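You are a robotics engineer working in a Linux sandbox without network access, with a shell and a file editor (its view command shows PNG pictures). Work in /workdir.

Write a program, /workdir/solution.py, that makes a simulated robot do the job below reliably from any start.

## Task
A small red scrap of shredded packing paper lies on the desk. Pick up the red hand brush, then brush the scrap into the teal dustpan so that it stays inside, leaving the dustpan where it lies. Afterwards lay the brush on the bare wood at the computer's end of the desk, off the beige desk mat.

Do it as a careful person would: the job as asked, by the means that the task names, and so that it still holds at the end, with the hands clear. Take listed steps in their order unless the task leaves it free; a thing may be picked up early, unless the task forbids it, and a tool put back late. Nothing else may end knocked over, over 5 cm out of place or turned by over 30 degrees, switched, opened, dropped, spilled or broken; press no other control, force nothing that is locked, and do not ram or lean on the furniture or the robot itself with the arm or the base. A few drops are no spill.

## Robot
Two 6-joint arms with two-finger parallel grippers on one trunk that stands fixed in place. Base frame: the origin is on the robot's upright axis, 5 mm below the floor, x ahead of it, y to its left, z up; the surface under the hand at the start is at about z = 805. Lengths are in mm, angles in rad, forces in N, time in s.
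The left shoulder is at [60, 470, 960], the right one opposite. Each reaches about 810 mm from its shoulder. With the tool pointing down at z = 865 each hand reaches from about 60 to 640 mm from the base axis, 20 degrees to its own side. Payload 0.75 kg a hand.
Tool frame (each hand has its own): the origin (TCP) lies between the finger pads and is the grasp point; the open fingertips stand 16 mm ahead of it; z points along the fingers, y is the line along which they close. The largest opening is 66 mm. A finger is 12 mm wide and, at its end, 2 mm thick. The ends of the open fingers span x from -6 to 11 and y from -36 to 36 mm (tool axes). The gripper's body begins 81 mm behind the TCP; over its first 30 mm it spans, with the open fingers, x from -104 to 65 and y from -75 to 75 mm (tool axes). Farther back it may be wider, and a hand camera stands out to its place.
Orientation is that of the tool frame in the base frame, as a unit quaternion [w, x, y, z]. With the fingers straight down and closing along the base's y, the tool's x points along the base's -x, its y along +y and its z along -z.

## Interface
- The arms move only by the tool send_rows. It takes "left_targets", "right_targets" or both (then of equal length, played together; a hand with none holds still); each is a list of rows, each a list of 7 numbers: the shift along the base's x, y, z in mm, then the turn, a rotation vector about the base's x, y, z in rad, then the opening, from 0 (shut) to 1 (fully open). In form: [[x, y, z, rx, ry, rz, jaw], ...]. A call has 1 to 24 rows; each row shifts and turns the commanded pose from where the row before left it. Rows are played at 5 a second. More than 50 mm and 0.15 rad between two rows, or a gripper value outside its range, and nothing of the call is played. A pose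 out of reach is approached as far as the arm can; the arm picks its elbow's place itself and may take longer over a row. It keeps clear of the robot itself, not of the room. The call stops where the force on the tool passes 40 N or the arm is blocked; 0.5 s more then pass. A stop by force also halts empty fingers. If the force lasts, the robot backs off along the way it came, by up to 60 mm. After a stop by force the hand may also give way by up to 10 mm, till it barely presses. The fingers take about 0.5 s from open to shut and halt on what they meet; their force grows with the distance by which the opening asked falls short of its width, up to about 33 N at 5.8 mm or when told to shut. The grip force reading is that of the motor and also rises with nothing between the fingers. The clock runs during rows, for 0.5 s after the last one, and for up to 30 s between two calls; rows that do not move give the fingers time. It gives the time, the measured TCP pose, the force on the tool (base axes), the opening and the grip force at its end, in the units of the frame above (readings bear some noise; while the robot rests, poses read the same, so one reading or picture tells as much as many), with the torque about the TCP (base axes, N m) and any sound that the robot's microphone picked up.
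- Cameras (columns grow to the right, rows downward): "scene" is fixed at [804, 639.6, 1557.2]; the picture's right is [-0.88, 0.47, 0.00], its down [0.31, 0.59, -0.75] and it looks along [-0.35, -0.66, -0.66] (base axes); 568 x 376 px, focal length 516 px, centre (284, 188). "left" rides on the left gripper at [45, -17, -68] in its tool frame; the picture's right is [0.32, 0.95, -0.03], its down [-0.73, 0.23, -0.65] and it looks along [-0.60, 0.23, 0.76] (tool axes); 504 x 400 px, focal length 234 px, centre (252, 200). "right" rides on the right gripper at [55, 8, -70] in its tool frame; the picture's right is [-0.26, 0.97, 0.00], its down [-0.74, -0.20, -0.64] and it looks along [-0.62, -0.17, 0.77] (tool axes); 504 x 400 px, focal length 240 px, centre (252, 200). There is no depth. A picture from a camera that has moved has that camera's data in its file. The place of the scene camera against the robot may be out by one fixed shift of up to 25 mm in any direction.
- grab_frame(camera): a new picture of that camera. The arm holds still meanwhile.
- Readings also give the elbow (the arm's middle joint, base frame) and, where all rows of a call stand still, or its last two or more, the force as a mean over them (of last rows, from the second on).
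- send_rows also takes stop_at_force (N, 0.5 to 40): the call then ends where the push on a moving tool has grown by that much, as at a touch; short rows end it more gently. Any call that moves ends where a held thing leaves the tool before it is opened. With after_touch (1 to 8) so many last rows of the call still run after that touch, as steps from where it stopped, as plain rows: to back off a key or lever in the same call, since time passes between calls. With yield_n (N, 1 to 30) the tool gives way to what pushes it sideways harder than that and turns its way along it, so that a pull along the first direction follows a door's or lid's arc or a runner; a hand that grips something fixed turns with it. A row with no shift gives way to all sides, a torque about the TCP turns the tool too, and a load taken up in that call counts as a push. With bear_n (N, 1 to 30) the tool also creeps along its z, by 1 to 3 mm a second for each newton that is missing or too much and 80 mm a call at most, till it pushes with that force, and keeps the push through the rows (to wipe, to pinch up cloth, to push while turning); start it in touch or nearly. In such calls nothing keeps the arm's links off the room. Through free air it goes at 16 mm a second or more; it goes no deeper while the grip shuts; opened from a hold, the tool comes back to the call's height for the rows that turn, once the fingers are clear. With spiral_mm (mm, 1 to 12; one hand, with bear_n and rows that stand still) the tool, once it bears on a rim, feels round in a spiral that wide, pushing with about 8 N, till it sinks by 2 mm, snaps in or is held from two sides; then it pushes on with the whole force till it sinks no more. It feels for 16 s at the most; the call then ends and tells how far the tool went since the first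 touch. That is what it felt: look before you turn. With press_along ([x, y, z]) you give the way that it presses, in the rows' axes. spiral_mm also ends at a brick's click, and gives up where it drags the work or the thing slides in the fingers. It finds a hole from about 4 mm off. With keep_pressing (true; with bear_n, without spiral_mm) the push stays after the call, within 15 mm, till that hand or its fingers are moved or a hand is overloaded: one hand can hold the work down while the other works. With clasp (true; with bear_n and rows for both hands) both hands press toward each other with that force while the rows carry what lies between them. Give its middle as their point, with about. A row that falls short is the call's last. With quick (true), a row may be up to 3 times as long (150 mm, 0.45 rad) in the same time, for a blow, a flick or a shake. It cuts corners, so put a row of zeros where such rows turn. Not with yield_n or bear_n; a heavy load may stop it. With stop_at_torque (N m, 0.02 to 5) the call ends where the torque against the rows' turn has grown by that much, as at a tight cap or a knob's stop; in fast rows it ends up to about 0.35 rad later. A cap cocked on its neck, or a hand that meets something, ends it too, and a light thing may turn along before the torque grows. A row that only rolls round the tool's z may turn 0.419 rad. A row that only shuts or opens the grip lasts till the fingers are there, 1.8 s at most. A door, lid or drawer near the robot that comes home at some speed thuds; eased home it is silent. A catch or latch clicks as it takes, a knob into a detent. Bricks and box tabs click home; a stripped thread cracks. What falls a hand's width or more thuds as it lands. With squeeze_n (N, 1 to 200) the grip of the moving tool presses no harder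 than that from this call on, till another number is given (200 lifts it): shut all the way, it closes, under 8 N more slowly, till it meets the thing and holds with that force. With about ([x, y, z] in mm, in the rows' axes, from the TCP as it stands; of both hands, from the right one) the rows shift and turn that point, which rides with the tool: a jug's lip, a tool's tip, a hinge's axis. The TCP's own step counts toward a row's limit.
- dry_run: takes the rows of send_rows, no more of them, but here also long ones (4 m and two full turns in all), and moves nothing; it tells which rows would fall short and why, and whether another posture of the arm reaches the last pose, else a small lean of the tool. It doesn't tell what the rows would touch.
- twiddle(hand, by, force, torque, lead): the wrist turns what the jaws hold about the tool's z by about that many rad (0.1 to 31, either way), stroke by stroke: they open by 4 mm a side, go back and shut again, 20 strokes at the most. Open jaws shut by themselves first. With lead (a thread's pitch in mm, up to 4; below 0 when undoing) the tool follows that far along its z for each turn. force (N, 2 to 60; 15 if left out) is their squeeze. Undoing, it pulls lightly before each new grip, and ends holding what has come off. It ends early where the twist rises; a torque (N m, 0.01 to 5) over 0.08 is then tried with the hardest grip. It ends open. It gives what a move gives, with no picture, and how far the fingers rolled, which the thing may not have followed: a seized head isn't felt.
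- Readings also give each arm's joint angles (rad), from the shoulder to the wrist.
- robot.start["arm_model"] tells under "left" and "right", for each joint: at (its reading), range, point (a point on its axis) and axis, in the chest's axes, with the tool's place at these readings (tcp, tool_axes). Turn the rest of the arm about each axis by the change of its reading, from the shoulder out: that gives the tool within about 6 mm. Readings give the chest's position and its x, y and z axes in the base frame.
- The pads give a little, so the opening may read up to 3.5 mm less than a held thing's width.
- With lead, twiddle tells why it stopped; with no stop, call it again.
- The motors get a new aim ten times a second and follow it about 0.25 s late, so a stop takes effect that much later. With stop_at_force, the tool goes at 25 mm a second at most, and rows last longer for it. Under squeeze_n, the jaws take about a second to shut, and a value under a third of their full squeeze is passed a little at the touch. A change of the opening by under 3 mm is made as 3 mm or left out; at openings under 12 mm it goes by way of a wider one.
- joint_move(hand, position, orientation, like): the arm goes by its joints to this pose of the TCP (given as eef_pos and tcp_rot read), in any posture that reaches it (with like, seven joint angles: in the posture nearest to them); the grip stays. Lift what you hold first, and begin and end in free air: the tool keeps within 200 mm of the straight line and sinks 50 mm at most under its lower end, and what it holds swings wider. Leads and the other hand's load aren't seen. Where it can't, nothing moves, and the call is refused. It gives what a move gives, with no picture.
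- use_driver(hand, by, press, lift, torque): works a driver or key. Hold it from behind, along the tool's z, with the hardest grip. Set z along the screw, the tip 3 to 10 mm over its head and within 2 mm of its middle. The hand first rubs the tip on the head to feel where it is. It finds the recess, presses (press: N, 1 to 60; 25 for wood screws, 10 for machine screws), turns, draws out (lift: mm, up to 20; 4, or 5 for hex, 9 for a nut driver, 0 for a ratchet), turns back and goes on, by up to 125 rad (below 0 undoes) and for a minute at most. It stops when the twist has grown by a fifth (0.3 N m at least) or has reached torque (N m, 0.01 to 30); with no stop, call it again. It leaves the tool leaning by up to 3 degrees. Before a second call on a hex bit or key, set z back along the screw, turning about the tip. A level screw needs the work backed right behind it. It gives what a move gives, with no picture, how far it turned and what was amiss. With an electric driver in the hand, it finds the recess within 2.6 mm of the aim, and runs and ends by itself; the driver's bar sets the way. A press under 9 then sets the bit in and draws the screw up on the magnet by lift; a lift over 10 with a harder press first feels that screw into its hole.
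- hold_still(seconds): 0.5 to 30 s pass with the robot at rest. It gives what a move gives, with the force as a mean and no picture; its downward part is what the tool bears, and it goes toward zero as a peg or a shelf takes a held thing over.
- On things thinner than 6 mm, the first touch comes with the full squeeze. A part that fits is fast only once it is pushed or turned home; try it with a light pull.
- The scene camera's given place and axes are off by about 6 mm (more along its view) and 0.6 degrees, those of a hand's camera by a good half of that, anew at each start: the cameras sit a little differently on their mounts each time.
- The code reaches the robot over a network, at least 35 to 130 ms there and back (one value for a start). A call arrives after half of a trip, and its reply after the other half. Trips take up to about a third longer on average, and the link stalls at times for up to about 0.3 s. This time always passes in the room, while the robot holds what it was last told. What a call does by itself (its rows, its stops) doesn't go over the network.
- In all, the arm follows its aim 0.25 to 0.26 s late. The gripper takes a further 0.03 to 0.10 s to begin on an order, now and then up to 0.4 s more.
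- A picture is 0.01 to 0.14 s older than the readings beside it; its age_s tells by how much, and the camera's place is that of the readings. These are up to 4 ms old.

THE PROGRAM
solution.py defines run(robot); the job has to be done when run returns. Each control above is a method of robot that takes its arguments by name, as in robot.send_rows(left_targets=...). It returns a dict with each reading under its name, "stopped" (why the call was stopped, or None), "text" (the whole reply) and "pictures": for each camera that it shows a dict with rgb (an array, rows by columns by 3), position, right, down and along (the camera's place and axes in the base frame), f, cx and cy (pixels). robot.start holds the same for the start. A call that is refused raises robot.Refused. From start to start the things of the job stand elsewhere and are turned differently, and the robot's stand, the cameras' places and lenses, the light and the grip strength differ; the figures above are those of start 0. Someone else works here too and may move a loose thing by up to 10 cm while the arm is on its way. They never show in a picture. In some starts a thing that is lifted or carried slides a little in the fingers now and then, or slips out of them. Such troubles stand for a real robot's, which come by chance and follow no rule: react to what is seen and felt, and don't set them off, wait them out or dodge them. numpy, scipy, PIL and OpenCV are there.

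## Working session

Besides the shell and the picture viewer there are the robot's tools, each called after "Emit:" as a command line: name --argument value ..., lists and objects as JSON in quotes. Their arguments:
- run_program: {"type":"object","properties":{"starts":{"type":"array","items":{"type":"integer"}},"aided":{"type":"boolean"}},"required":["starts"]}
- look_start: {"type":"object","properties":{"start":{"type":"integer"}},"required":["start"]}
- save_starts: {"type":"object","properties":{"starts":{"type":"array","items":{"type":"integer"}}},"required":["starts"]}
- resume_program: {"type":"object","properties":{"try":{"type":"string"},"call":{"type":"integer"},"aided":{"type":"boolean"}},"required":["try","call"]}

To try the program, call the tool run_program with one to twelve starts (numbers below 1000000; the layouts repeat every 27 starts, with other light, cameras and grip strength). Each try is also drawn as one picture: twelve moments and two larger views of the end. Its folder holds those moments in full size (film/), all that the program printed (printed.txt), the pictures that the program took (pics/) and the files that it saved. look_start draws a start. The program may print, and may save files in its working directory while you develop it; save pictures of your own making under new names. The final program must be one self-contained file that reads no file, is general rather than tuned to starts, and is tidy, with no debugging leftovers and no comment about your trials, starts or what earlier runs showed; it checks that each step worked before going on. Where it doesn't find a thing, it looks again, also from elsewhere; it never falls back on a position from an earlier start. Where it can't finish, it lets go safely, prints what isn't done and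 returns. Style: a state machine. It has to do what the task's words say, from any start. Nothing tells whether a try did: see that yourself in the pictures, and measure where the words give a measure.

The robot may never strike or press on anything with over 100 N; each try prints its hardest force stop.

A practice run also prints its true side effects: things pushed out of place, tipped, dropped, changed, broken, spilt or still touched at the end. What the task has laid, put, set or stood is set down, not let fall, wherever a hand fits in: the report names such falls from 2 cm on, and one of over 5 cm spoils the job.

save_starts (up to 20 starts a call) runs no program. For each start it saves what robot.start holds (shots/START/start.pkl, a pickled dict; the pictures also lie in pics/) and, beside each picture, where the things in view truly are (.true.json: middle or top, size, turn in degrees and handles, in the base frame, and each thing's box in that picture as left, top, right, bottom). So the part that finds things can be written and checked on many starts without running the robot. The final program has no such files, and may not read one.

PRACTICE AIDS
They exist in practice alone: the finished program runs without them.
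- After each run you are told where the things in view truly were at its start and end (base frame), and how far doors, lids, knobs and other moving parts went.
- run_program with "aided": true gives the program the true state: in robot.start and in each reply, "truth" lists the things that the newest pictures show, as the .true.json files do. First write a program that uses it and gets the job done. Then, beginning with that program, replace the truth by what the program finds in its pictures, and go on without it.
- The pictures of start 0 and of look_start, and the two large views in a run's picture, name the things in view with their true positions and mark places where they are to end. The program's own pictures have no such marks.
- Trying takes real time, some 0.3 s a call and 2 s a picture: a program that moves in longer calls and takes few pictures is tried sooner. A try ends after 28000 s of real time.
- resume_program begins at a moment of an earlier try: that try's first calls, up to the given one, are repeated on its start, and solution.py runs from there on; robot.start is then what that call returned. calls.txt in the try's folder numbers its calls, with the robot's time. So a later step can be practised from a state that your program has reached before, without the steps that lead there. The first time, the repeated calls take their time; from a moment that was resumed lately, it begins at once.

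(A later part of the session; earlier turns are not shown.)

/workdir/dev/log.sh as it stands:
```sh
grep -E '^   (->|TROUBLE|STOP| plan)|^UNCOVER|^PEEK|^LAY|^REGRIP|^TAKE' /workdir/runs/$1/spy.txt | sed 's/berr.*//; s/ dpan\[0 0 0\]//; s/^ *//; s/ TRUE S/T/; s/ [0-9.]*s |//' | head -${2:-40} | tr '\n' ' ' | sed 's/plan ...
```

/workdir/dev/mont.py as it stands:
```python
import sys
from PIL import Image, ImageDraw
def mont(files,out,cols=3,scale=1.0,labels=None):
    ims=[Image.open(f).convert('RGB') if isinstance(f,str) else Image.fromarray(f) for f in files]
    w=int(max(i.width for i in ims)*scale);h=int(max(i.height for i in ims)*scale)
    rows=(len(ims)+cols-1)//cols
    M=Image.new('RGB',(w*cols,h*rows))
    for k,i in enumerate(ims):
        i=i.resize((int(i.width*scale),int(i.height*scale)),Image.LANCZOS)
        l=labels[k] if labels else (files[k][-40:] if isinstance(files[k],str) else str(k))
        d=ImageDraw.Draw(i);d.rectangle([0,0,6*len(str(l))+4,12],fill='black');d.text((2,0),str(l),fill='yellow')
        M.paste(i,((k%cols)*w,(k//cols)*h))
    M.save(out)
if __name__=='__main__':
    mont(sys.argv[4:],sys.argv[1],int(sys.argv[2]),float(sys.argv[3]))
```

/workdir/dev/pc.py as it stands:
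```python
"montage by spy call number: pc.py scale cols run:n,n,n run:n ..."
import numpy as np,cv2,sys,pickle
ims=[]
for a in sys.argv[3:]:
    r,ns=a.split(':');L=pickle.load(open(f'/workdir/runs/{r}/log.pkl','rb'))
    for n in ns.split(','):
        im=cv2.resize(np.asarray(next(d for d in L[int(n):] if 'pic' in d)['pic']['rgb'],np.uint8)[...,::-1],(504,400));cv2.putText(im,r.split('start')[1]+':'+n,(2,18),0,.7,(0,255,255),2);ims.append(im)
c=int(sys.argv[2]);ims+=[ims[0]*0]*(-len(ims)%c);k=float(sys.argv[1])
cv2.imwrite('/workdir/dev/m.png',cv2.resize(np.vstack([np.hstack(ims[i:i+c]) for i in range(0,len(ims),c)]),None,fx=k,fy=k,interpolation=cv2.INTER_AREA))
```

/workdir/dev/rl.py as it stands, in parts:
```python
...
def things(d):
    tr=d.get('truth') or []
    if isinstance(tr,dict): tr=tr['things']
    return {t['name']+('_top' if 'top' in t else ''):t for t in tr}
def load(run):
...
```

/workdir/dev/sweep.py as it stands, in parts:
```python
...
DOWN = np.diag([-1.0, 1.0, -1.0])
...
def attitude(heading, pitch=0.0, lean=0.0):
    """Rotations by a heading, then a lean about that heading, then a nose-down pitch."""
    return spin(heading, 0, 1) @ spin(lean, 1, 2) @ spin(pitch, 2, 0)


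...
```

Emit:
run_program --starts '[19,46,73,100,181,208,407,418,429,378]' --aided true

```text
start 19: the program ran to its end; ended at 97 s after 56 calls; force stops 0; side effects: hand brush is still touched; picture: runs/060_start19/film.png
truly, at the start (base frame, mm): hand brush middle [418.0, 144.0, 839.0], turned -95.0 degrees; paper shred middle [282.0, -150.0, 799.0], turned -43.0 degrees; dustpan top [494.0, -204.0, 802.0], turned -2.0 degrees; standing desk right end top [485.0, -123.0, 797.0], turned -95.0 degrees; computer glass door middle [447.0, -511.0, 922.0], turned to 0.0 degrees (shut 0.0, open 100.0); dustpan middle [456.0, -203.0, 829.0], turned -2.0 degrees; desk sitting height button middle [210.0, -203.0, 734.0], slid to -0.0 (shut 0.0, open 2.0); desk down button middle [213.0, -174.0, 734.0], slid to -0.0 (shut 0.0, open 2.0); computer middle [674.0, -551.0, 907.0], turned -95.0 degrees; mouse middle [580.0, 251.0, 820.0], turned -107.0 degrees
truly, at the end (base frame, mm): hand brush middle [622.0, 150.0, 851.0], turned -81.0 degrees; paper shred middle [605.0, -214.0, 803.0], turned 95.0 degrees; dustpan top [495.0, -204.0, 803.0], turned -2.0 degrees; standing desk right end top [485.0, -123.0, 798.0], turned -95.0 degrees; mouse scroll wheel middle [606.0, 236.0, 828.0], turned to 0.0 degrees (shut 0.0, open 360.0); mouse middle [580.0, 251.0, 821.0], turned -107.0 degrees; desk keyboard second control key middle [583.0, 398.0, 827.0], slid to -0.0 (shut 0.0, open 4.0); desk keyboard backslash key middle [640.0, 398.0, 827.0], slid to -0.0 (shut 0.0, open 4.0); desk keyboard enter key middle [621.0, 406.0, 827.0], slid to -0.0 (shut 0.0, open 4.0); desk keyboard second shift key middle [602.0, 411.0, 827.0], slid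 to -0.0 (shut 0.0, open 4.0); desk keyboard backspace key middle [659.0, 401.0, 828.0], slid to -0.0 (shut 0.0, open 4.0); desk keyboard menu key middle [584.0, 422.0, 827.0], slid to -0.0 (shut 0.0, open 4.0); desk keyboard quote key middle [623.0, 437.0, 827.0], slid to -0.0 (shut 0.0, open 4.0); desk keyboard function key middle [585.0, 446.0, 827.0], slid to -0.0 (shut 0.0, open 4.0); desk keyboard slash key middle [604.0, 447.0, 827.0], slid to -0.0 (shut 0.0, open 4.0); desk keyboard semicolon key middle [624.0, 456.0, 827.0], slid to -0.0 (shut 0.0, open 4.0)
truly, parts that move: computer glass door turns from 0 (shut) to 100 (open) degrees: 0 at the start, 0 to 0 on the way, 0 at the end; desk sitting height button slides from 0 (shut) to 2 (open) mm: -0 at the start, -0 to -0 on the way, -0 at the end; desk down button slides from 0 (shut) to 2 (open) mm: -0 at the start, -0 to -0 on the way, -0 at the end; desk keyboard enter key slides from 0 (shut) to 4 (open) mm: -0 at the start, -0 to -0 on the way, -0 at the end; desk keyboard backslash key slides from 0 (shut) to 4 (open) mm: -0 at the start, -0 to -0 on the way, -0 at the end; desk keyboard backspace key slides from 0 (shut) to 4 (open) mm: -0 at the start, -0 to -0 on the way, -0 at the end; mini radio tuning dial turns from 0 (shut) to 270 (open) degrees: 0 at the start, 0 to 0 on the way, 0 at the end; desk keyboard menu key slides from 0 (shut) to 4 (open) mm: -0 at the start, -0 to -0 on the way, -0 at the end
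1

start 46: the program ran to its end; ended at 305 s after 210 calls; force stops 6, the hardest at 50 N; side effects: hand brush is still touched; desk is still touched; picture: runs/060_start46/film.png
truly, at the start (base frame, mm): hand brush middle [418.0, 144.0, 839.0], turned -95.0 degrees; paper shred middle [282.0, -150.0, 799.0], turned -43.0 degrees; dustpan top [494.0, -204.0, 802.0], turned -2.0 degrees; standing desk right end top [485.0, -124.0, 797.0], turned -95.0 degrees; computer glass door middle [447.0, -511.0, 922.0], turned to 0.0 degrees (shut 0.0, open 100.0); dustpan middle [456.0, -203.0, 829.0], turned -2.0 degrees; mouse middle [580.0, 251.0, 820.0], turned -107.0 degrees; elephant plush middle [744.0, -524.0, 1233.0]
truly, at the end (base frame, mm): 
truly, parts that move: computer glass door turns from 0 (shut) to 100 (open) degrees: 0 at the start, 0 to 0 on the way, 0 at the end; desk keyboard second shift key slides from 0 (shut) to 4 (open) mm: -0 at the start, -0 to -0 on the way, -0 at the end; monitor power button slides from 0 (shut) to 2 (open) mm: -0 at the start, -0 to -0 on the way, -0 at the end; desk keyboard enter key slides from 0 (shut) to 4 (open) mm: -0 at the start, -0 to -0 on the way, -0 at the end; desk keyboard backslash key slides from 0 (shut) to 4 (open) mm: -0 at the start, -0 to -0 on the way, -0 at the end; mini radio tuning dial turns from 0 (shut) to 270 (open) degrees: 0 at the start, 0 to 0 on the way, 0 at the end; desk keyboard backspace key slides from 0 (shut) to 4 (open) mm: -0 at the start, -0 to -0 on the way, -0 at the end; desk keyboard close-bracket key slides from 0 (shut) to 4 (open) mm: -0 at the start, -0 to -0 on the way, -0 at the end
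2

start 73: the program ran to its end; ended at 67 s after 57 calls; force stops 6, the hardest at 63 N; side effects: hand brush is still touched; picture: runs/060_start73/film.png
truly, at the start (base frame, mm): hand brush middle [418.0, 144.0, 839.0], turned -95.0 degrees; dustpan top [494.0, -204.0, 802.0], turned -2.0 degrees; standing desk right end top [485.0, -123.0, 797.0], turned -95.0 degrees; dustpan middle [456.0, -203.0, 829.0], turned -2.0 degrees; computer glass door middle [447.0, -511.0, 922.0], turned to 0.0 degrees (shut 0.0, open 100.0); mouse middle [580.0, 251.0, 820.0], turned -107.0 degrees
truly, at the end (base frame, mm): hand brush middle [414.0, 176.0, 860.0], turned -94.0 degrees; paper shred middle [281.0, -144.0, 799.0], turned -43.0 degrees; dustpan top [494.0, -204.0, 802.0], turned -2.0 degrees; standing desk right end top [485.0, -123.0, 798.0], turned -95.0 degrees; mouse middle [580.0, 251.0, 821.0], turned -107.0 degrees; mouse scroll wheel middle [606.0, 236.0, 828.0], turned to 0.0 degrees (shut 0.0, open 360.0); dustpan middle [456.0, -203.0, 829.0], turned -2.0 degrees; desk mat middle [548.0, 534.0, 799.0], turned -95.0 degrees; computer glass door middle [447.0, -511.0, 922.0], turned to 0.0 degrees (shut 0.0, open 100.0); monitor power button middle [798.0, 150.0, 1009.0], slid to -0.0 (shut 0.0, open 2.0); standing desk middle [691.0, 608.0, 761.0], slid to 0.4 (shut 0.0, open 220.0)
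truly, parts that move: computer glass door turns from 0 (shut) to 100 (open) degrees: 0 at the start, 0 to 0 on the way, 0 at the end; desk keyboard function key slides from 0 (shut) to 4 (open) mm: -0 at the start, -0 to -0 on the way, -0 at the end; monitor power button slides from 0 (shut) to 2 (open) mm: -0 at the start, -0 to -0 on the way, -0 at the end; desk keyboard second alt key slides from 0 (shut) to 4 (open) mm: -0 at the start, -0 to -0 on the way, -0 at the end; mini radio tuning dial turns from 0 (shut) to 270 (open) degrees: 0 at the start, 0 to 0 on the way, 0 at the end; desk keyboard comma key slides from 0 (shut) to 4 (open) mm: -0 at the start, -0 to -0 on the way, -0 at the end; desk keyboard m key slides from 0 (shut) to 4 (open) mm: -0 at the start, -0 to -0 on the way, -0 at the end; desk keyboard n key slides from 0 (shut) to 4 (open) mm: -0 at the start, -0 to -0 on the way, -0 at the end
0

start 100: the program ran to its end; ended at 153 s after 98 calls; force stops 4, the hardest at 62 N; side effects: hand brush is still touched; picture: runs/060_start100/film.png
truly, at the start (base frame, mm): hand brush middle [418.0, 144.0, 839.0], turned -95.0 degrees; paper shred middle [282.0, -150.0, 799.0], turned -43.0 degrees; dustpan top [494.0, -204.0, 802.0], turned -2.0 degrees; standing desk right end top [485.0, -124.0, 797.0], turned -95.0 degrees; dustpan middle [456.0, -203.0, 829.0], turned -2.0 degrees; computer glass door middle [447.0, -511.0, 922.0], turned to 0.0 degrees (shut 0.0, open 100.0); mouse middle [580.0, 251.0, 820.0], turned -107.0 degrees; desk keyboard second control key middle [583.0, 398.0, 827.0], slid to -0.0 (shut 0.0, open 4.0)
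truly, at the end (base frame, mm): hand brush middle [456.0, 150.0, 846.0], turned -59.0 degrees; paper shred middle [606.0, 11.0, 799.0], turned 96.0 degrees; dustpan top [491.0, -203.0, 803.0], turned -3.0 degrees; standing desk right end top [485.0, -124.0, 798.0], turned -95.0 degrees; mouse middle [580.0, 251.0, 821.0], turned -107.0 degrees; mouse scroll wheel middle [607.0, 236.0, 828.0], turned to 0.0 degrees (shut 0.0, open 360.0); dustpan middle [453.0, -201.0, 829.0], turned -3.0 degrees; desk keyboard second control key middle [583.0, 398.0, 827.0], slid to -0.0 (shut 0.0, open 4.0); desk keyboard menu key middle [584.0, 422.0, 827.0], slid to -0.0 (shut 0.0, open 4.0); desk keyboard second shift key middle [603.0, 411.0, 827.0], slid to -0.0 (shut 0.0, open 4.0); desk keyboard function key middle [585.0, 446.0, 827.0], slid to -0.0 (shut 0.0, open 4.0); desk keyboard enter key middle [621.0, 406.0, 827.0], slid to -0.0 (shut 0.0, open 4.0); desk keyboard backslash key middle [640.0, 397.0, 827.0], slid to -0.0 (shut 0.0, open 4.0); desk keyboard slash key middle [604.0, 447.0, 827.0], slid to -0.0 (shut 0.0, open 4.0); desk keyboard second alt key middle [587.0, 469.0, 827.0], slid to -0.0 (shut 0.0, open 4.0); desk keyboard quote key middle [623.0, 436.0, 827.0], slid to -0.0 (shut 0.0, open 4.0)
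truly, parts that move: computer glass door turns from 0 (shut) to 100 (open) degrees: 0 at the start, 0 to 0 on the way, 0 at the end; desk keyboard second control key slides from 0 (shut) to 4 (open) mm: -0 at the start, -0 to -0 on the way, -0 at the end; desk keyboard second shift key slides from 0 (shut) to 4 (open) mm: -0 at the start, -0 to -0 on the way, -0 at the end; desk keyboard enter key slides from 0 (shut) to 4 (open) mm: -0 at the start, -0 to -0 on the way, -0 at the end; desk keyboard function key slides from 0 (shut) to 4 (open) mm: -0 at the start, -0 to -0 on the way, -0 at the end; desk keyboard slash key slides from 0 (shut) to 4 (open) mm: -0 at the start, -0 to -0 on the way, -0 at the end; desk keyboard quote key slides from 0 (shut) to 4 (open) mm: -0 at the start, -0 to -0 on the way, -0 at the end; desk keyboard close-bracket key slides from 0 (shut) to 4 (open) mm: -0 at the start, -0 to -0 on the way, -0 at the end
1

start 181: the program ran to its end; ended at 345 s after 187 calls; force stops 1, the hardest at 49 N; side effects: hand brush is still touched; picture: runs/060_start181/film.png
truly, at the start (base frame, mm): hand brush middle [418.0, 144.0, 839.0], turned -95.0 degrees; dustpan top [494.0, -204.0, 802.0], turned -2.0 degrees; standing desk right end top [485.0, -123.0, 797.0], turned -95.0 degrees; computer glass door middle [447.0, -511.0, 922.0], turned to 0.0 degrees (shut 0.0, open 100.0); dustpan middle [456.0, -203.0, 829.0], turned -2.0 degrees; mouse middle [580.0, 251.0, 820.0], turned -107.0 degrees; computer middle [674.0, -551.0, 907.0], turned -95.0 degrees; elephant plush middle [744.0, -524.0, 1233.0]
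truly, at the end (base frame, mm): 
truly, parts that move: computer glass door turns from 0 (shut) to 100 (open) degrees: 0 at the start, 0 to 0 on the way, 0 at the end; desk keyboard menu key slides from 0 (shut) to 4 (open) mm: -0 at the start, -0 to -0 on the way, -0 at the end; desk keyboard function key slides from 0 (shut) to 4 (open) mm: -0 at the start, -0 to -0 on the way, -0 at the end; desk keyboard slash key slides from 0 (shut) to 4 (open) mm: -0 at the start, -0 to -0 on the way, -0 at the end; desk keyboard period key slides from 0 (shut) to 4 (open) mm: -0 at the start, -0 to -0 on the way, -0 at the end; mini radio tuning dial turns from 0 (shut) to 270 (open) degrees: 0 at the start, 0 to 0 on the way, 0 at the end; desk keyboard comma key slides from 0 (shut) to 4 (open) mm: -0 at the start, -0 to -0 on the way, -0 at the end; desk keyboard l key slides from 0 (shut) to 4 (open) mm: -0 at the start, -0 to -0 on the way, -0 at the end
4

start 208: the program ran to its end; ended at 71 s after 59 calls; force stops 6, the hardest at 64 N; side effects: hand brush is still touched; picture: runs/060_start208/film.png
truly, at the start (base frame, mm): hand brush middle [418.0, 144.0, 839.0], turned -95.0 degrees; paper shred middle [282.0, -150.0, 799.0], turned -43.0 degrees; dustpan top [494.0, -204.0, 802.0], turned -2.0 degrees; standing desk right end top [485.0, -124.0, 797.0], turned -95.0 degrees; dustpan middle [456.0, -203.0, 829.0], turned -2.0 degrees; computer glass door middle [447.0, -511.0, 922.0], turned to 0.0 degrees (shut 0.0, open 100.0); mouse middle [580.0, 251.0, 820.0], turned -107.0 degrees; mouse scroll wheel middle [607.0, 236.0, 827.0], turned to -0.0 degrees (shut 0.0, open 360.0)
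truly, at the end (base frame, mm): hand brush middle [422.0, 178.0, 859.0], turned -95.0 degrees; paper shred middle [280.0, -145.0, 799.0], turned -43.0 degrees; dustpan top [494.0, -204.0, 802.0], turned -2.0 degrees; standing desk right end top [485.0, -124.0, 798.0], turned -95.0 degrees; mouse middle [580.0, 251.0, 821.0], turned -107.0 degrees; mouse scroll wheel middle [607.0, 236.0, 828.0], turned to -0.0 degrees (shut 0.0, open 360.0); desk keyboard second control key middle [583.0, 398.0, 827.0], slid to -0.0 (shut 0.0, open 4.0); desk keyboard menu key middle [584.0, 422.0, 827.0], slid to -0.0 (shut 0.0, open 4.0); dustpan middle [456.0, -203.0, 829.0], turned -2.0 degrees; desk keyboard second shift key middle [603.0, 411.0, 827.0], slid to -0.0 (shut 0.0, open 4.0); desk keyboard function key middle [585.0, 446.0, 827.0], slid to -0.0 (shut 0.0, open 4.0); desk keyboard enter key middle [621.0, 406.0, 827.0], slid to -0.0 (shut 0.0, open 4.0); desk keyboard slash key middle [604.0, 447.0, 827.0], slid to -0.0 (shut 0.0, open 4.0); desk keyboard backslash key middle [640.0, 397.0, 827.0], slid to -0.0 (shut 0.0, open 4.0); desk keyboard second alt key middle [587.0, 469.0, 827.0], slid to -0.0 (shut 0.0, open 4.0); desk keyboard quote key middle [623.0, 436.0, 827.0], slid to -0.0 (shut 0.0, open 4.0)
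truly, parts that move: computer glass door turns from 0 (shut) to 100 (open) degrees: 0 at the start, 0 to 0 on the way, 0 at the end; mouse scroll wheel turns from 0 (shut) to 360 (open) degrees: -0 at the start, -0 to -0 on the way, -0 at the end; desk keyboard second control key slides from 0 (shut) to 4 (open) mm: -0 at the start, -0 to -0 on the way, -0 at the end; desk keyboard menu key slides from 0 (shut) to 4 (open) mm: -0 at the start, -0 to -0 on the way, -0 at the end; desk keyboard second shift key slides from 0 (shut) to 4 (open) mm: -0 at the start, -0 to -0 on the way, -0 at the end; desk keyboard enter key slides from 0 (shut) to 4 (open) mm: -0 at the start, -0 to -0 on the way, -0 at the end; desk keyboard backslash key slides from 0 (shut) to 4 (open) mm: -0 at the start, -0 to -0 on the way, -0 at the end; desk keyboard function key slides from 0 (shut) to 4 (open) mm: -0 at the start, -0 to -0 on the way, -0 at the end
0

start 407: the program ran to its end; ended at 387 s after 141 calls; force stops 0; side effects: none; picture: runs/060_start407/film.png
truly, at the start (base frame, mm): hand brush middle [471.0, 200.0, 837.0], turned -90.0 degrees; paper shred middle [333.0, -1.0, 796.0], turned 36.0 degrees; dustpan top [574.0, -95.0, 800.0], turned -1.0 degrees; standing desk right end top [559.0, -61.0, 795.0], turned -90.0 degrees; dustpan middle [536.0, -94.0, 827.0], turned -1.0 degrees; computer glass door middle [552.0, -450.0, 920.0], turned to 0.0 degrees (shut 0.0, open 100.0); mouse middle [623.0, 320.0, 818.0], turned -102.0 degrees
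truly, at the end (base frame, mm): hand brush middle [558.0, 88.0, 835.0], turned -4.0 degrees; paper shred middle [578.0, -135.0, 801.0], turned -174.0 degrees; dustpan top [575.0, -92.0, 801.0], turned -2.0 degrees; standing desk right end top [559.0, -61.0, 796.0], turned -90.0 degrees; dustpan middle [537.0, -91.0, 828.0], turned -2.0 degrees; mouse middle [623.0, 320.0, 819.0], turned -102.0 degrees; mini radio tuning dial middle [860.0, 133.0, 1007.0], turned to 0.0 degrees (shut 0.0, open 270.0); mini radio power button middle [868.0, 122.0, 973.0], slid to -0.0 (shut 0.0, open 2.0); keycap box middle [902.0, -47.0, 850.0], turned -91.0 degrees; computer glass door middle [552.0, -450.0, 920.0], turned to 0.0 degrees (shut 0.0, open 100.0); mini radio middle [901.0, 156.0, 992.0], turned -90.0 degrees; toadstool figure middle [896.0, 156.0, 1095.0], turned -70.0 degrees; monitor power button middle [849.0, 237.0, 1007.0], slid to -0.0 (shut 0.0, open 2.0); desk keyboard second control key middle [614.0, 467.0, 825.0], slid to -0.0 (shut 0.0, open 4.0)
truly, parts that move: computer glass door turns from 0 (shut) to 100 (open) degrees: 0 at the start, 0 to 0 on the way, 0 at the end; desk keyboard second shift key slides from 0 (shut) to 4 (open) mm: -0 at the start, -0 to -0 on the way, -0 at the end; desk keyboard enter key slides from 0 (shut) to 4 (open) mm: -0 at the start, -0 to -0 on the way, -0 at the end; desk keyboard backslash key slides from 0 (shut) to 4 (open) mm: -0 at the start, -0 to -0 on the way, -0 at the end; monitor power button slides from 0 (shut) to 2 (open) mm: -0 at the start, -0 to -0 on the way, -0 at the end; desk keyboard backspace key slides from 0 (shut) to 4 (open) mm: -0 at the start, -0 to -0 on the way, -0 at the end; desk keyboard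 close-bracket key slides from 0 (shut) to 4 (open) mm: -0 at the start, -0 to -0 on the way, -0 at the end; mini radio tuning dial turns from 0 (shut) to 270 (open) degrees: 0 at the start, 0 to 0 on the way, 0 at the end
strokes 7 troubles 0 t 386.5 wall 1425 cpu 157
   -> S[131 44]  TRUE S[129 43 a8 t0] dpan[1 3 -1] berr[-1 -1 z1 y-0.5]

start 418: the program ran to its end; ended at 376 s after 203 calls; force stops 0; side effects: none; picture: runs/060_start418/film.png
truly, at the start (base frame, mm): hand brush middle [449.0, 126.0, 832.0], turned -95.0 degrees; paper shred middle [325.0, -43.0, 792.0], turned -66.0 degrees; dustpan top [543.0, -228.0, 795.0], turned -10.0 degrees; standing desk right end top [517.0, -142.0, 790.0], turned -95.0 degrees; computer glass door middle [481.0, -529.0, 916.0], turned to 0.0 degrees (shut 0.0, open 100.0); dustpan middle [506.0, -221.0, 822.0], turned -10.0 degrees; desk sitting height button middle [243.0, -222.0, 727.0], slid to -0.0 (shut 0.0, open 2.0); desk up button middle [247.0, -164.0, 727.0], slid to -0.0 (shut 0.0, open 2.0); desk down button middle [245.0, -193.0, 727.0], slid to -0.0 (shut 0.0, open 2.0); mouse middle [610.0, 233.0, 813.0], turned -107.0 degrees; mouse scroll wheel middle [637.0, 218.0, 820.0], turned to 0.0 degrees (shut 0.0, open 360.0)
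truly, at the end (base frame, mm): hand brush middle [495.0, -53.0, 809.0], turned -15.0 degrees; paper shred middle [573.0, -274.0, 797.0], turned -100.0 degrees; dustpan top [544.0, -230.0, 796.0], turned -10.0 degrees; standing desk right end top [517.0, -142.0, 791.0], turned -95.0 degrees; computer glass door middle [481.0, -529.0, 916.0], turned to 0.0 degrees (shut 0.0, open 100.0); dustpan middle [507.0, -223.0, 823.0], turned -10.0 degrees; mouse middle [610.0, 233.0, 814.0], turned -107.0 degrees; mouse scroll wheel middle [637.0, 218.0, 821.0], turned to -0.0 degrees (shut 0.0, open 360.0); desk keyboard second control key middle [613.0, 380.0, 820.0], slid to -0.0 (shut 0.0, open 4.0); desk keyboard second shift key middle [632.0, 394.0, 820.0], slid to -0.0 (shut 0.0, open 4.0); desk keyboard enter key middle [651.0, 388.0, 820.0], slid to -0.0 (shut 0.0, open 4.0)
truly, parts that move: computer glass door turns from 0 (shut) to 100 (open) degrees: 0 at the start, 0 to 0 on the way, 0 at the end; desk sitting height button slides from 0 (shut) to 2 (open) mm: -0 at the start, -0 to -0 on the way, -0 at the end; desk up button slides from 0 (shut) to 2 (open) mm: -0 at the start, -0 to -0 on the way, -0 at the end; desk down button slides from 0 (shut) to 2 (open) mm: -0 at the start, -0 to -0 on the way, -0 at the end; mouse scroll wheel turns from 0 (shut) to 360 (open) degrees: 0 at the start, 0 to 0 on the way, -0 at the end; desk keyboard enter key slides from 0 (shut) to 4 (open) mm: -0 at the start, -0 to -0 on the way, -0 at the end; desk keyboard backslash key slides from 0 (shut) to 4 (open) mm: -0 at the start, -0 to -0 on the way, -0 at the end; desk keyboard backspace key slides from 0 (shut) to 4 (open) mm: -0 at the start, -0 to -0 on the way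, -0 at the end
Trouble in inspect: the brush does not stand where it was laid
Trouble in recover: the brush is not in sight
Trouble in recover: the brush is not in sight
Trouble in recover: the brush is not in sight
Trouble in recover: the brush is not in sight
Trouble in recover: the brush is not in sight
Trouble in recover: the brush is not in sight
Trouble in recover: the brush is not in sight
Not done: the brush has not been seen to lie on the bare wood.
strokes 5 troubles 8 t 375.7 wall 1166 cpu 95
LET_GO @202 t374

start 429: the program ran to its end; ended at 175 s after 80 calls; force stops 0; side effects: none; picture: runs/060_start429/film.png
truly, at the start (base frame, mm): hand brush middle [450.0, 258.0, 838.0], turned -88.0 degrees; paper shred middle [407.0, 94.0, 797.0], turned -122.0 degrees; dustpan top [575.0, -52.0, 801.0], turned -2.0 degrees; standing desk right end top [550.0, 2.0, 796.0], turned -88.0 degrees; mouse middle [597.0, 385.0, 819.0], turned -100.0 degrees; desk down button middle [287.0, -83.0, 733.0], slid to -0.0 (shut 0.0, open 2.0); desk sitting height button middle [288.0, -112.0, 733.0], slid to -0.0 (shut 0.0, open 2.0); desk up button middle [285.0, -54.0, 733.0], slid to -0.0 (shut 0.0, open 2.0); desk standing height button middle [289.0, -141.0, 733.0], slid to -0.0 (shut 0.0, open 2.0); desk keyboard second control key middle [581.0, 531.0, 825.0], slid to -0.0 (shut 0.0, open 4.0); desk keyboard menu key middle [579.0, 555.0, 825.0], slid to -0.0 (shut 0.0, open 4.0); desk keyboard second shift key middle [599.0, 547.0, 825.0], slid to -0.0 (shut 0.0, open 4.0); dustpan middle [537.0, -51.0, 827.0], turned -2.0 degrees; desk keyboard enter key middle [618.0, 544.0, 825.0], slid to -0.0 (shut 0.0, open 4.0); desk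 keyboard backslash key middle [638.0, 538.0, 825.0], slid to -0.0 (shut 0.0, open 4.0); desk keyboard function key middle [578.0, 579.0, 825.0], slid to -0.0 (shut 0.0, open 4.0)
truly, at the end (base frame, mm): hand brush middle [517.0, 137.0, 836.0], turned 3.0 degrees; paper shred middle [572.0, -109.0, 802.0], turned -42.0 degrees; dustpan top [577.0, -50.0, 802.0], turned -2.0 degrees; standing desk right end top [550.0, 2.0, 797.0], turned -88.0 degrees; dustpan middle [539.0, -49.0, 829.0], turned -2.0 degrees; computer glass door middle [561.0, -388.0, 921.0], turned to 0.0 degrees (shut 0.0, open 100.0); mouse middle [597.0, 385.0, 820.0], turned -100.0 degrees; mini radio tuning dial middle [843.0, 209.0, 1008.0], turned to 0.0 degrees (shut 0.0, open 270.0); mini radio power button middle [851.0, 199.0, 974.0], slid to -0.0 (shut 0.0, open 2.0)
truly, parts that move: desk down button slides from 0 (shut) to 2 (open) mm: -0 at the start, -0 to -0 on the way, -0 at the end; desk sitting height button slides from 0 (shut) to 2 (open) mm: -0 at the start, -0 to -0 on the way, -0 at the end; desk up button slides from 0 (shut) to 2 (open) mm: -0 at the start, -0 to -0 on the way, -0 at the end; desk standing height button slides from 0 (shut) to 2 (open) mm: -0 at the start, -0 to -0 on the way, -0 at the end; desk keyboard second control key slides from 0 (shut) to 4 (open) mm: -0 at the start, -0 to -0 on the way, -0 at the end; desk keyboard menu key slides from 0 (shut) to 4 (open) mm: -0 at the start, -0 to -0 on the way, -0 at the end; desk keyboard second shift key slides from 0 (shut) to 4 (open) mm: -0 at the start, -0 to -0 on the way, -0 at the end; desk keyboard enter key slides from 0 (shut) to 4 (open) mm: -0 at the start, -0 to -0 on the way, -0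 at the end
strokes 3 troubles 0 t 175.1 wall 564 cpu 51
   -> S[137 61]  TRUE S[136 59 a140 t0] dpan[2 2 0] berr[1 1 z0 y-0.1] gap 71/66

start 378: the program ran to its end; ended at 113 s after 71 calls; force stops 0; side effects: none; picture: runs/060_start378/film.png
truly, at the start (base frame, mm): hand brush middle [453.0, 195.0, 847.0], turned -85.0 degrees; paper shred middle [324.0, 39.0, 807.0], turned 122.0 degrees; dustpan top [582.0, -103.0, 810.0], turned -177.0 degrees; standing desk right end top [563.0, -57.0, 805.0], turned -85.0 degrees; desk up button middle [301.0, -123.0, 742.0], slid to -0.0 (shut 0.0, open 2.0); desk down button middle [303.0, -152.0, 742.0], slid to -0.0 (shut 0.0, open 2.0); mouse middle [594.0, 328.0, 828.0], turned -97.0 degrees; desk sitting height button middle [305.0, -181.0, 742.0], slid to -0.0 (shut 0.0, open 2.0); desk standing height button middle [308.0, -210.0, 742.0], slid to -0.0 (shut 0.0, open 2.0); desk keyboard second control key middle [573.0, 473.0, 835.0], slid to -0.0 (shut 0.0, open 4.0); dustpan middle [620.0, -101.0, 837.0], turned -177.0 degrees; desk keyboard menu key middle [570.0, 497.0, 835.0], slid to -0.0 (shut 0.0, open 4.0); desk keyboard second shift key middle [590.0, 490.0, 834.0], slid to -0.0 (shut 0.0, open 4.0); desk keyboard enter key middle [609.0, 487.0, 834.0], slid to -0.0 (shut 0.0, open 4.0); desk keyboard function key middle [567.0, 520.0, 835.0], slid to -0.0 (shut 0.0, open 4.0); desk keyboard backslash key middle [629.0, 482.0, 835.0], slid to -0.0 (shut 0.0, open 4.0)
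truly, at the end (base frame, mm): hand brush middle [557.0, 86.0, 844.0], turned 3.0 degrees; paper shred middle [570.0, -137.0, 811.0], turned 122.0 degrees; dustpan top [582.0, -103.0, 811.0], turned -177.0 degrees; standing desk right end top [563.0, -57.0, 806.0], turned -85.0 degrees; dustpan middle [620.0, -101.0, 837.0], turned -177.0 degrees; mouse middle [594.0, 328.0, 829.0], turned -97.0 degrees; mini radio tuning dial middle [847.0, 162.0, 1017.0], turned to 0.0 degrees (shut 0.0, open 270.0); mini radio power button middle [856.0, 152.0, 983.0], slid to -0.0 (shut 0.0, open 2.0); monitor power button middle [827.0, 265.0, 1017.0], slid to -0.0 (shut 0.0, open 2.0); computer glass door middle [590.0, -446.0, 930.0], turned to 0.0 degrees (shut 0.0, open 100.0); desk keyboard second control key middle [573.0, 473.0, 835.0], slid to -0.0 (shut 0.0, open 4.0); toadstool figure middle [880.0, 189.0, 1105.0], turned -65.0 degrees
truly, parts that move: desk up button slides from 0 (shut) to 2 (open) mm: -0 at the start, -0 to -0 on the way, -0 at the end; desk down button slides from 0 (shut) to 2 (open) mm: -0 at the start, -0 to -0 on the way, -0 at the end; desk sitting height button slides from 0 (shut) to 2 (open) mm: -0 at the start, -0 to -0 on the way, -0 at the end; desk standing height button slides from 0 (shut) to 2 (open) mm: -0 at the start, -0 to -0 on the way, -0 at the end; desk keyboard second control key slides from 0 (shut) to 4 (open) mm: -0 at the start, -0 to -0 on the way, -0 at the end; desk keyboard menu key slides from 0 (shut) to 4 (open) mm: -0 at the start, -0 to -0 on the way, -0 at the end; desk keyboard second shift key slides from 0 (shut) to 4 (open) mm: -0 at the start, -0 to -0 on the way, -0 at the end; desk keyboard enter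 key slides from 0 (shut) to 4 (open) mm: -0 at the start, -0 to -0 on the way, -0 at the end
strokes 2 troubles 0 t 113.4 wall 390 cpu 19
   -> S[118 -31]  TRUE S[120 -33 a119 t0] dpan[0 0 0] berr[1 -1 z0 y-0.1]
```

```bash
cd /workdir/runs; for f in 060_start*/rig.txt; do echo $f; grep -E '^(ROW|pick|wall|then|unc|dist|sweep.T)' $f | cut -c1-110 | uniq | tr '\n' ';' | cut -c1-700; echo; done; grep -A1 'File.*rig.py\|File.*camp2' 060_start{19,73}/rig.txt | grep -v 'loop\|trial()\|main\|^--' | cut -c1-170 | sed -n '1,6p'; cd ..; for s in 407 418 429 378; do echo == $s; sh dev/log.sh 060_start$s 24; done; awk '/^LAY/{f=1} f{print}' runs/060_start418/spy.txt | head -16 | cut -c1-150
```

```text
060_start100/rig.txt
sweep.Trouble: stopped in row 1 (right hand): the force on the tool passed its limit at 62 N (the readings are;sweep.Trouble: stopped in row 1 (right hand): the force on the tool passed its limit at 52 N (the readings are;sweep.Trouble: stopped in row 1 (right hand): the force on the tool passed its limit at 49 N (the readings are;sweep.Trouble: stopped in row 1 (right hand): the force on the tool passed its limit at 54 N (the readings are;pick 345 -48 4.0;disturbed;ROW 24 8 4 5 111 48 -4 -2 90 999 0 0 0 0 0 0;uncover;then 27 -218 98;sweep.Trouble: far;

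060_start181/rig.txt
sweep.Trouble: stopped in row 1 (right hand): the force on the tool passed its limit at 49 N (the readings are;pick 349 -48 4.4;ROW 16 22 4 0 86 30 -14 -16 90 999 0 0 0 0 0 0;uncover;then -14 -38 109;ROW 18 8 2 0 97 10 -14 -38 109 64 0 136 0 0 0 0;pick 64 0 4.4;ROW 21 8 6 5 97 10 -12 -15 61 999 0 0 0 0 0 0;uncover;then -8 -23 67;ROW 23 8 6 0 90 48 -8 -23 67 999 0 0 0 0 0 0;uncover;then -71 -133 100;sweep.Trouble: far;

060_start19/rig.txt
pick 349 -47 4.2;ROW 7 22 6 5 96 30 -10 -6 62 20 12 105 0 0 0 0;sweep.Trouble: a pose is out of the right arm's reach;

060_start208/rig.txt
sweep.Trouble: stopped in row 1 (right hand): the force on the tool passed its limit at 46 N (the readings are;sweep.Trouble: stopped in row 1 (right hand): the force on the tool passed its limit at 63 N (the readings are;sweep.Trouble: stopped in row 1 (right hand): the force on the tool passed its limit at 64 N (the readings are;sweep.Trouble: stopped in row 1 (right hand): the force on the tool passed its limit at 62 N (the readings are;sweep.Trouble: stopped in row 1 (right hand): the force on the tool passed its limit at 61 N (the readings are;sweep.Trouble: stopped in row 1 (right hand): the force on the tool passed its limit at 63 N (the readings are;

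060_start46/rig.txt
pick 342 -46 4.0;ROW 29 8 4 5 113 10 -15 0 91 999 0 0 0 0 0 0;uncover;then -7 2 90;ROW 25 8 4 5 108 48 -7 2 90 999 0 0 0 0 0 0;uncover;then -12 -65 108;pick -12 -65 0.0;sweep.Trouble: stopped in row 1 (right hand): the force on the tool passed its limit at 50 N (the readings are;pick -12 -65 0.0;sweep.Trouble: stopped in row 1 (right hand): the force on the tool passed its limit at 48 N (the readings are;pick -12 -65 0.0;sweep.Trouble: stopped in row 1 (right hand): the force on the tool passed its limit at 40 N (the readings are;pick -12 -65 0.0;sweep.Trouble: stopped in row 1 (right hand): the force on the tool passed its limit at 47 N (the readings are;pick -12 -65 0.0;sweep.Trouble: stop

060_start73/rig.txt
sweep.Trouble: stopped in row 1 (right hand): the force on the tool passed its limit at 43 N (the readings are;sweep.Trouble: stopped in row 1 (right hand): the force on the tool passed its limit at 61 N (the readings are;sweep.Trouble: stopped in row 1 (right hand): the force on the tool passed its limit at 59 N (the readings are;sweep.Trouble: stopped in row 1 (right hand): the force on the tool passed its limit at 58 N (the readings are;sweep.Trouble: stopped in row 1 (right hand): the force on the tool passed its limit at 63 N (the readings are;sweep.Trouble: stopped in row 1 (right hand): the force on the tool passed its limit at 59 N (the readings are;

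060_start19/rig.txt:  File "/workdir/dev/camp2.py", line 14, in trial
060_start19/rig.txt-    g.park();g.put([-9,rng.uniform(-20,0)],rng.choice([90,90,60]));return
060_start19/rig.txt:  File "/workdir/dev/rig.py", line 34, in put
060_start19/rig.txt-    A.jaw=op;j.move('right',[s.finger(pl,psi,110)],48);s.settle(s.finger(pl,psi,14));s.settle(s.finger(pl,psi,-7-2*k),2)
060_start19/rig.txt:  File "/workdir/dev/camp2.py", line 14, in trial
060_start19/rig.txt-    g.park();g.put([-9,rng.uniform(-20,0)],rng.choice([90,90,60]));return
== 407
-> S[376 -91] T[376 -89 a37 t0]  TAKE_HANDLE @19 t23 -> S[376 -91] T[376 -89 a37 t0]  
 plan 12.9 phi112/88 h-63 p4-4 r1 ->[300 -178] +4 -> S[311 -162] T[311 -160 a22 t0]  
 plan 10.9 phi88/88 h-72 p4-4 r0 ->[255 -178] +3 -> S[250 -179] T[250 -179 a19 t0]  
 plan 9.7 phi8/8 h-12 p12-12 r1 ->[-22 -160] +2 -> S[-17 -164] T[-16 -165 a78 t0]  
 plan 7.1 phi-8/-8 h-65 p12-12 r1 ->[-48 -66] +2 -> S[-45 -69] T[-45 -70 a26 t0]  
 plan 4.7 phi-88/-88 h-24 p10-10 r1 ->[-15 8] +1 -> S[-15 1] T[-15 0 a141 t0]  
 plan 3.1 phi-100/-100 h-70 p4-4 r2 ->[115 24] +0 -> S[-8 10] T[-5 8 a90 t0] dpan[2 3 0]  
 plan 3.9 phi-100/-100 h-74 p4-4 r2 ->[115 24] +0 -> S[131 44] T[130 43 a7 t0] dpan[1 3 0]  LAY_DOWN @122 t343 -> S[131 44] T[129 43 a8 t0] dpan[1 3 -1]  

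== 418
-> S[381 -144] T[381 -144 a124 t0]  TAKE_HANDLE @16 t21 -> S[381 -146] T[381 -144 a124 t0]  
 plan 21.2 phi88/88 h-83 p4-4 r0 ->[255 -178] +4 -> S[248 -181] T[248 -180 a96 t0]  
 plan 19.7 phi0/0 h-14 p12-12 r1 ->[-15 -160] +3 -> S[-15 -160] T[-14 -160 a85 t0]  
 plan 16.1 phi-15/-15 h-71 p12-12 r4 ->[-32 -84] +2 -> S[-30 -93] T[-30 -93 a29 t0]  
 plan 12.9 phi-88/-88 h-66 p2-14 r5 ->[38 -45] +1 -> S[11 -30] T[9 -30 a173 t10] dpan[1 1 0]  
 plan 4.0 phi-88/-88 h-65 p14-14 r2 ->[84 24] +0 -> S[97 39] T[98 38 a91 t0] dpan[3 1 0]  LAY_DOWN @91 t219 TROUBLE the brush does not stand where it was laid T[98 39 a90 t0] dpan[1 -2 0]  TROUBLE the brush is 

== 429
-> S[308 -143] T[306 -140 a60 t0]  TAKE_HANDLE @19 t23 -> S[306 -140] T[306 -140 a60 t0]  
 plan 10.9 phi88/88 h-53 p4-4 r0 ->[255 -178] +3 -> S[257 -180] T[257 -180 a72 t0]  
 plan 9.6 phi0/0 h-5 p12-12 r1 ->[-22 -160] +2 -> S[-22 -164] T[-21 -164 a86 t0]  
 plan 6.7 phi-15/-15 h-67 p12-12 r2 ->[-48 -8] +1 -> S[-50 -4] T[-48 -3 a89 t0]  
 plan 3.3 phi-100/-100 h-72 p4-4 r2 ->[115 24] +0 -> S[137 60] T[136 59 a140 t0] dpan[2 2 0]  LAY_DOWN @65 t139 -> S[137 61] T[136 59 a140 t0] dpan[2 2 0]  

== 378
-> S[-117 157] T[-117 155 a119 t0]  TAKE_HANDLE @16 t20 -> S[-118 158] T[-117 155 a119 t0]  
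 plan 4.9 phi8/8 h-83 p12-12 r1 ->[-75 -66] +1 -> S[-74 -63] T[-73 -63 a2 t0]  
 plan 1.8 phi88/88 h-73 p4-4 r0 ->[115 -24] +0 -> S[119 -33] T[120 -33 a119 t0]  LAY_DOWN @57 t83 -> S[118 -31] T[120 -33 a119 t0]  

LAY_DOWN @91 t219
    drag 93 to 70 -85 -65 50 0 err 1 -3 0 0 0
    drag 97 to 129 -171 -65 14 0 err 2 2 0 0 0
    pic 100 r bp br(86 1.00 2.3) pa(279 0.89 2.0) found-pa(266 0.89 0.4) sc[97 39 L24 c0.84 d293]
    drag 102 to 70 -218 -3 3 0 err -1 2 0 0 0
    pic 104 r bp br(114 0.91 2.9) pa(288 0.91 2.4) sc[97 37 L24 c0.76 d341]
    drag 105 to 70 -218 -3 -2 0 err -2 -3 0 2 -1
INSPECT @108 t257
    pic 109 l p br(0 0.00 0.0) pa(72 0.70 1.9) sc[209 -152 L35 c0.40 d264] sc[99 36 L24 c0.54 d408]
    pic 111 l p br(0 0.00 0.0) pa(91 0.98 1.3) sc[97 38 L25 c0.59 d445]
   TROUBLE the brush does not stand where it was laid  TRUE S[98 39 a90 t0] dpan[1 -2 0] berr[-4 -39 z21 y11.4] gap 69/71
RECOVER @111 t260
LET_GO @111 t260
    pic 113 l p br(0 0.00 0.0) pa(91 1.00 0.7) sc[215 -152 L18 c0.36 d313] sc[97 38 L24 c0.58 d446]
    pic 115 r p pa(203 0.91 3.4) sc[97 37 L24 c0.78 d338]
    pic 118 l p pa(38 1.00 0.5)
```

```bash
cd /workdir/dev
cat > e52.py <<'E'
"true brush round the release"
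from rl import *
import glob
for f in sorted(sum((glob.glob(f'../runs/{a}*/log.pkl') for a in sys.argv[1:]),[])):
    L=pickle.load(open(f,'rb'));k=[n for n in range(2,len(L)) if L[n].get('left_grip_width',0)>50 and 15<([0]+[d['left_grip_width'] for d in L[:n] if 'left_grip_width' in d])[-1]<26]
    for n in k:
        o=[]
        for m in range(n-7,n+3):
            d=L[m];B=things(d).get('hand brush')
            if not B or not('left_targets' in d['call'][1] or m==n+2): continue
            if 'left_tcp_rot' in d: w,x,y,z=d['left_tcp_rot'];R=Rotation.from_quat([x,y,z,w]).as_matrix();p=np.array(d['left_eef_pos'])
            if not o: c0=np.array(B['centre'])*[1,1,0]+[0,0,things(L[0])['dustpan']['centre'][2]-32];A=attitude(B['yaw'])
            o.append('%d:%s t%d'%(m-n,' '.join('%d'%v for v in ((B['centre']-c0)@A).round()),B['tilt']))
        print(f[8:20],*o,sep=' | ')
E
python e52.py 060 059 056 055
```

```text
055_start378 | -7:0 0 48 t5 | -6:148 64 45 t3 | -5:173 109 45 t2 | -2:176 107 40 t3 | -1:173 108 40 t2 | 0:175 108 40 t0 | 1:175 108 40 t0 | 2:175 108 40 t0
055_start382 | -5:0 0 40 t3 | -4:1 5 40 t1 | -3:2 5 40 t1 | -2:2 5 40 t1 | -1:4 5 40 t1 | 0:4 5 40 t0 | 1:4 5 40 t0 | 2:4 5 40 t0
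055_start389 | -6:0 0 56 t26 | -4:5 105 58 t8 | -3:1 108 50 t2 | -2:1 108 51 t3 | -1:1 108 51 t4 | 0:0 118 41 t4 | 1:0 118 41 t4 | 2:0 118 41 t4
055_start389 | -7:0 0 49 t5 | -6:193 -12 46 t3 | -3:190 -10 41 t5 | -2:189 -10 42 t5 | -1:190 -8 41 t2 | 0:191 -9 40 t0 | 1:191 -9 40 t0 | 2:191 -9 40 t0
055_start392 | -6:0 0 47 t4 | -3:-5 1 41 t6 | -2:-4 0 41 t4 | -1:-3 0 40 t3 | 0:-2 0 40 t0 | 1:-2 0 40 t0 | 2:-2 0 40 t0
055_start393 | -7:0 0 49 t5 | -6:139 113 46 t4 | -5:157 148 45 t3 | -2:161 145 40 t3 | -1:156 147 40 t2 | 0:159 145 40 t0 | 1:159 145 40 t0 | 2:159 145 40 t0
055_start395 | -5:0 0 40 t2 | -2:-3 -2 40 t4 | -1:-2 -2 40 t3 | 0:1 -2 39 t0 | 1:1 -2 39 t0 | 2:1 -2 39 t0
055_start396 | -5:0 0 53 t8 | -4:127 83 42 t1 | -2:127 81 40 t5 | -1:124 84 40 t2 | 0:126 84 39 t0 | 1:126 84 39 t0 | 2:126 84 39 t0
055_start398 | -7:0 0 48 t4 | -6:105 113 47 t4 | -5:167 107 46 t3 | -2:168 105 39 t2 | -1:166 108 40 t1 | 0:167 107 39 t0 | 1:167 107 39 t0 | 2:167 107 39 t0
055_start399 | -7:0 0 43 t2 | -5:0 -3 40 t3 | -4:1 1 41 t1 | -3:1 2 41 t2 | -2:2 1 41 t2 | -1:2 1 40 t2 | 0:2 0 40 t0 | 1:2 0 40 t0 | 2:2 0 40 t0
055_start404 | -5:0 0 40 t2 | -4:0 3 40 t0 | -3:2 3 41 t1 | -2:2 4 41 t1 | -1:3 2 41 t1 | 0:3 2 39 t0 | 1:3 2 39 t0 | 2:3 2 39 t0
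056_start380 | -5:0 0 39 t1 | -4:1 -1 40 t1 | -3:1 -1 41 t1 | -2:4 -3 40 t1 | -1:4 -3 39 t1 | 0:4 -3 39 t0 | 1:4 -3 39 t0 | 2:4 -3 39 t0
056_start381 | -5:0 0 40 t8 | -4:-1 -3 41 t2 | -3:0 -4 41 t2 | -2:1 -8 41 t3 | -1:1 -8 41 t3 | 0:1 -10 39 t0 | 1:1 -10 39 t0 | 2:1 -10 39 t0
056_start391 | -5:0 0 39 t3 | -4:0 2 41 t3 | -3:0 1 42 t3 | -2:1 1 42 t3 | -1:1 0 42 t4 | 0:1 -2 39 t0 | 1:1 -2 39 t0 | 2:1 -2 39 t0
056_start394 | -7:0 0 47 t4 | -5:-2 -3 39 t1 | -4:-1 -4 42 t1 | -3:-1 -4 42 t1 | -2:-1 -3 42 t1 | -1:1 -4 42 t2 | 0:1 -4 40 t0 | 1:1 -4 40 t0 | 2:1 -4 40 t0
056_start397
056_start401 | -7:0 0 45 t4 | -6:21 -21 44 t4 | -3:17 -20 40 t5 | -2:16 -24 39 t2 | -1:17 -23 40 t1 | 0:16 -22 39 t0 | 1:16 -22 39 t0 | 2:16 -22 39 t0
056_start402 | -5:0 0 40 t1 | -4:0 1 41 t0 | -3:0 1 41 t1 | -2:2 -2 41 t2 | -1:3 -4 41 t2 | 0:3 -5 40 t0 | 1:3 -5 40 t0 | 2:3 -5 40 t0
056_start403 | -6:0 0 51 t5 | -5:-8 3 44 t6 | -4:-3 1 43 t2 | -3:-3 1 43 t2 | -2:-2 1 43 t3 | -1:-1 4 43 t3 | 0:-1 4 43 t0 | 1:-1 4 43 t0 | 2:-1 4 43 t0
056_start403 | -6:0 0 46 t4 | -5:0 4 45 t4 | -4:-1 4 45 t4 | -3:-1 4 45 t4 | -2:-1 4 45 t4 | -1:-1 3 45 t4 | 0:-2 7 43 t0 | 1:-2 7 43 t0 | 2:-2 7 43 t0
056_start403
059_start407 | -5:0 0 45 t3 | -2:-2 1 39 t3 | -1:-3 0 39 t2 | 0:0 2 39 t0 | 1:0 2 39 t0 | 2:0 2 39 t0
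059_start408 | -7:0 0 48 t5 | -6:71 2 46 t4 | -3:68 3 40 t4 | -2:65 -1 40 t2 | -1:66 -3 41 t1 | 0:66 -2 39 t0 | 1:66 -2 39 t0 | 2:66 -2 39 t0
059_start418 | -5:0 0 40 t2 | -4:1 3 40 t1 | -3:1 3 40 t1 | -2:2 1 40 t2 | -1:2 1 40 t2 | 0:3 0 40 t0 | 1:3 0 40 t0 | 2:3 0 40 t0
059_start421 | -5:0 0 40 t1 | -4:1 0 43 t1 | -3:3 0 43 t2 | -2:3 -1 43 t2 | -1:4 -2 41 t2 | 0:4 -5 40 t0 | 1:4 -5 40 t0 | 2:4 -5 40 t0
059_start424
059_start428 | -5:0 0 39 t6 | -4:-1 6 40 t5 | -3:0 5 40 t3 | -2:1 0 40 t1 | -1:1 0 40 t1 | 0:1 0 39 t0 | 1:1 0 39 t0 | 2:1 0 39 t0
059_start429 | -5:0 0 41 t1 | -4:0 2 41 t1 | -3:0 0 41 t1 | -2:2 0 42 t2 | -1:3 -2 41 t2 | 0:3 -2 41 t0 | 1:3 -2 41 t0 | 2:3 -2 41 t0
059_start430
060_start378 | -5:0 0 40 t3 | -4:0 3 40 t2 | -3:0 3 40 t2 | -2:1 3 40 t2 | -1:1 2 40 t2 | 0:1 1 39 t0 | 1:1 1 39 t0 | 2:1 1 39 t0
060_start407 | -5:0 0 40 t1 | -2:-3 -2 41 t4 | -1:-4 1 41 t3 | 0:0 1 40 t0 | 1:0 1 40 t0 | 2:0 1 40 t0
060_start418 | -5:0 0 43 t2 | -2:-2 -2 41 t4 | -1:-1 1 41 t3 | 0:-6 -39 19 t90 | 1:-6 -39 19 t90 | 2:-6 -39 19 t90
060_start429 | -7:0 0 70 t13 | -6:-97 -36 44 t3 | -5:-126 -75 44 t3 | -2:-125 -79 41 t4 | -1:-129 -76 41 t3 | 0:-127 -78 41 t0 | 1:-127 -78 41 t0 | 2:-127 -78 41 t0
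```

```bash
cd /workdir/dev; python - <<'E'
from rl import *
L=pickle.load(open('../runs/060_start418/log.pkl','rb'))
for n in range(97,109):
    d=L[n];B=things(d).get('hand brush');rows=d['call'][1].get('left_targets')
    if rows:
        w,x,y,z=d['left_tcp_rot'];R=Rotation.from_quat([x,y,z,w]).as_matrix()
        print(n,len(rows),np.array(rows)[:,:3].sum(0).round(),np.array(rows)[-1,:3].round(),d['left_eef_pos'],Rotation.from_matrix(R@DOWN).as_euler('ZXY',degrees=True),d['left_contact_force'],d['left_grip_width'],B and {k:v for k,v in B.items() if k in('centre','yaw','tilt','foot_top_z','size')})
E
python pc.py 1.6 2 060_start418:104,109
```

```text
97 14 [ -80.  204. -110.] [ -4.  10. -18.] [481.2, 148.7, 917.9] [-66.8   3.1 -19.3] [19.5, -12.7, -1.1] 21.6 {'centre': [526.0, 57.0, 862.0], 'size': [284.0, 36.0, 78.0], 'yaw': -65.0, 'tilt': 14, 'foot_top_z': [789.0, 934.0]}
102 12 [ -93. -172.  -58.] [  6. -23.   2.] [387.0, -14.9, 868.5] [ -5.7  -0.  -30.2] [-10.5, 21.8, -1.9] 21.6 {'centre': [504.0, -15.0, 833.0], 'size': [284.0, 36.0, 78.0], 'yaw': -4.0, 'tilt': 2, 'foot_top_z': [790.0, 875.0]}
105 5 [ -6.   2. -26.] [0. 0. 0.] [383.4, -18.1, 856.3] [ -5.6  -0.1 -28.6] [-3.6, 6.0, 8.3] 21.6 {'centre': [502.0, -17.0, 831.0], 'size': [284.0, 36.0, 78.0], 'yaw': -4.0, 'tilt': 4, 'foot_top_z': [782.0, 879.0]}
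106 2 [ 4. -3. 34.] [ 1. -1.  5.] [384.6, -15.4, 858.8] [ -5.1   0.7 -29.1] [-4.1, 9.3, -7.9] 21.6 {'centre': [503.0, -14.0, 831.0], 'size': [284.0, 36.0, 78.0], 'yaw': -4.0, 'tilt': 3, 'foot_top_z': [786.0, 876.0]}
107 3 [0. 0. 0.] [0. 0. 0.] [386.3, -15.0, 859.6] [ -5.2   0.9 -29.5] [2.6, -4.9, -4.9] 65.9 {'centre': [495.0, -53.0, 809.0], 'size': [284.0, 36.0, 78.0], 'yaw': -15.0, 'tilt': 90, 'foot_top_z': [791.0, 827.0]}
108 4 [-2.  3. 74.] [-0.  1. 18.] [385.2, -16.2, 930.3] [ -5.    0.5 -29.2] [-2.0, 4.4, -9.1] 65.9 {'centre': [495.0, -53.0, 809.0], 'size': [284.0, 36.0, 78.0], 'yaw': -15.0, 'tilt': 90, 'foot_top_z': [791.0, 827.0]}
```

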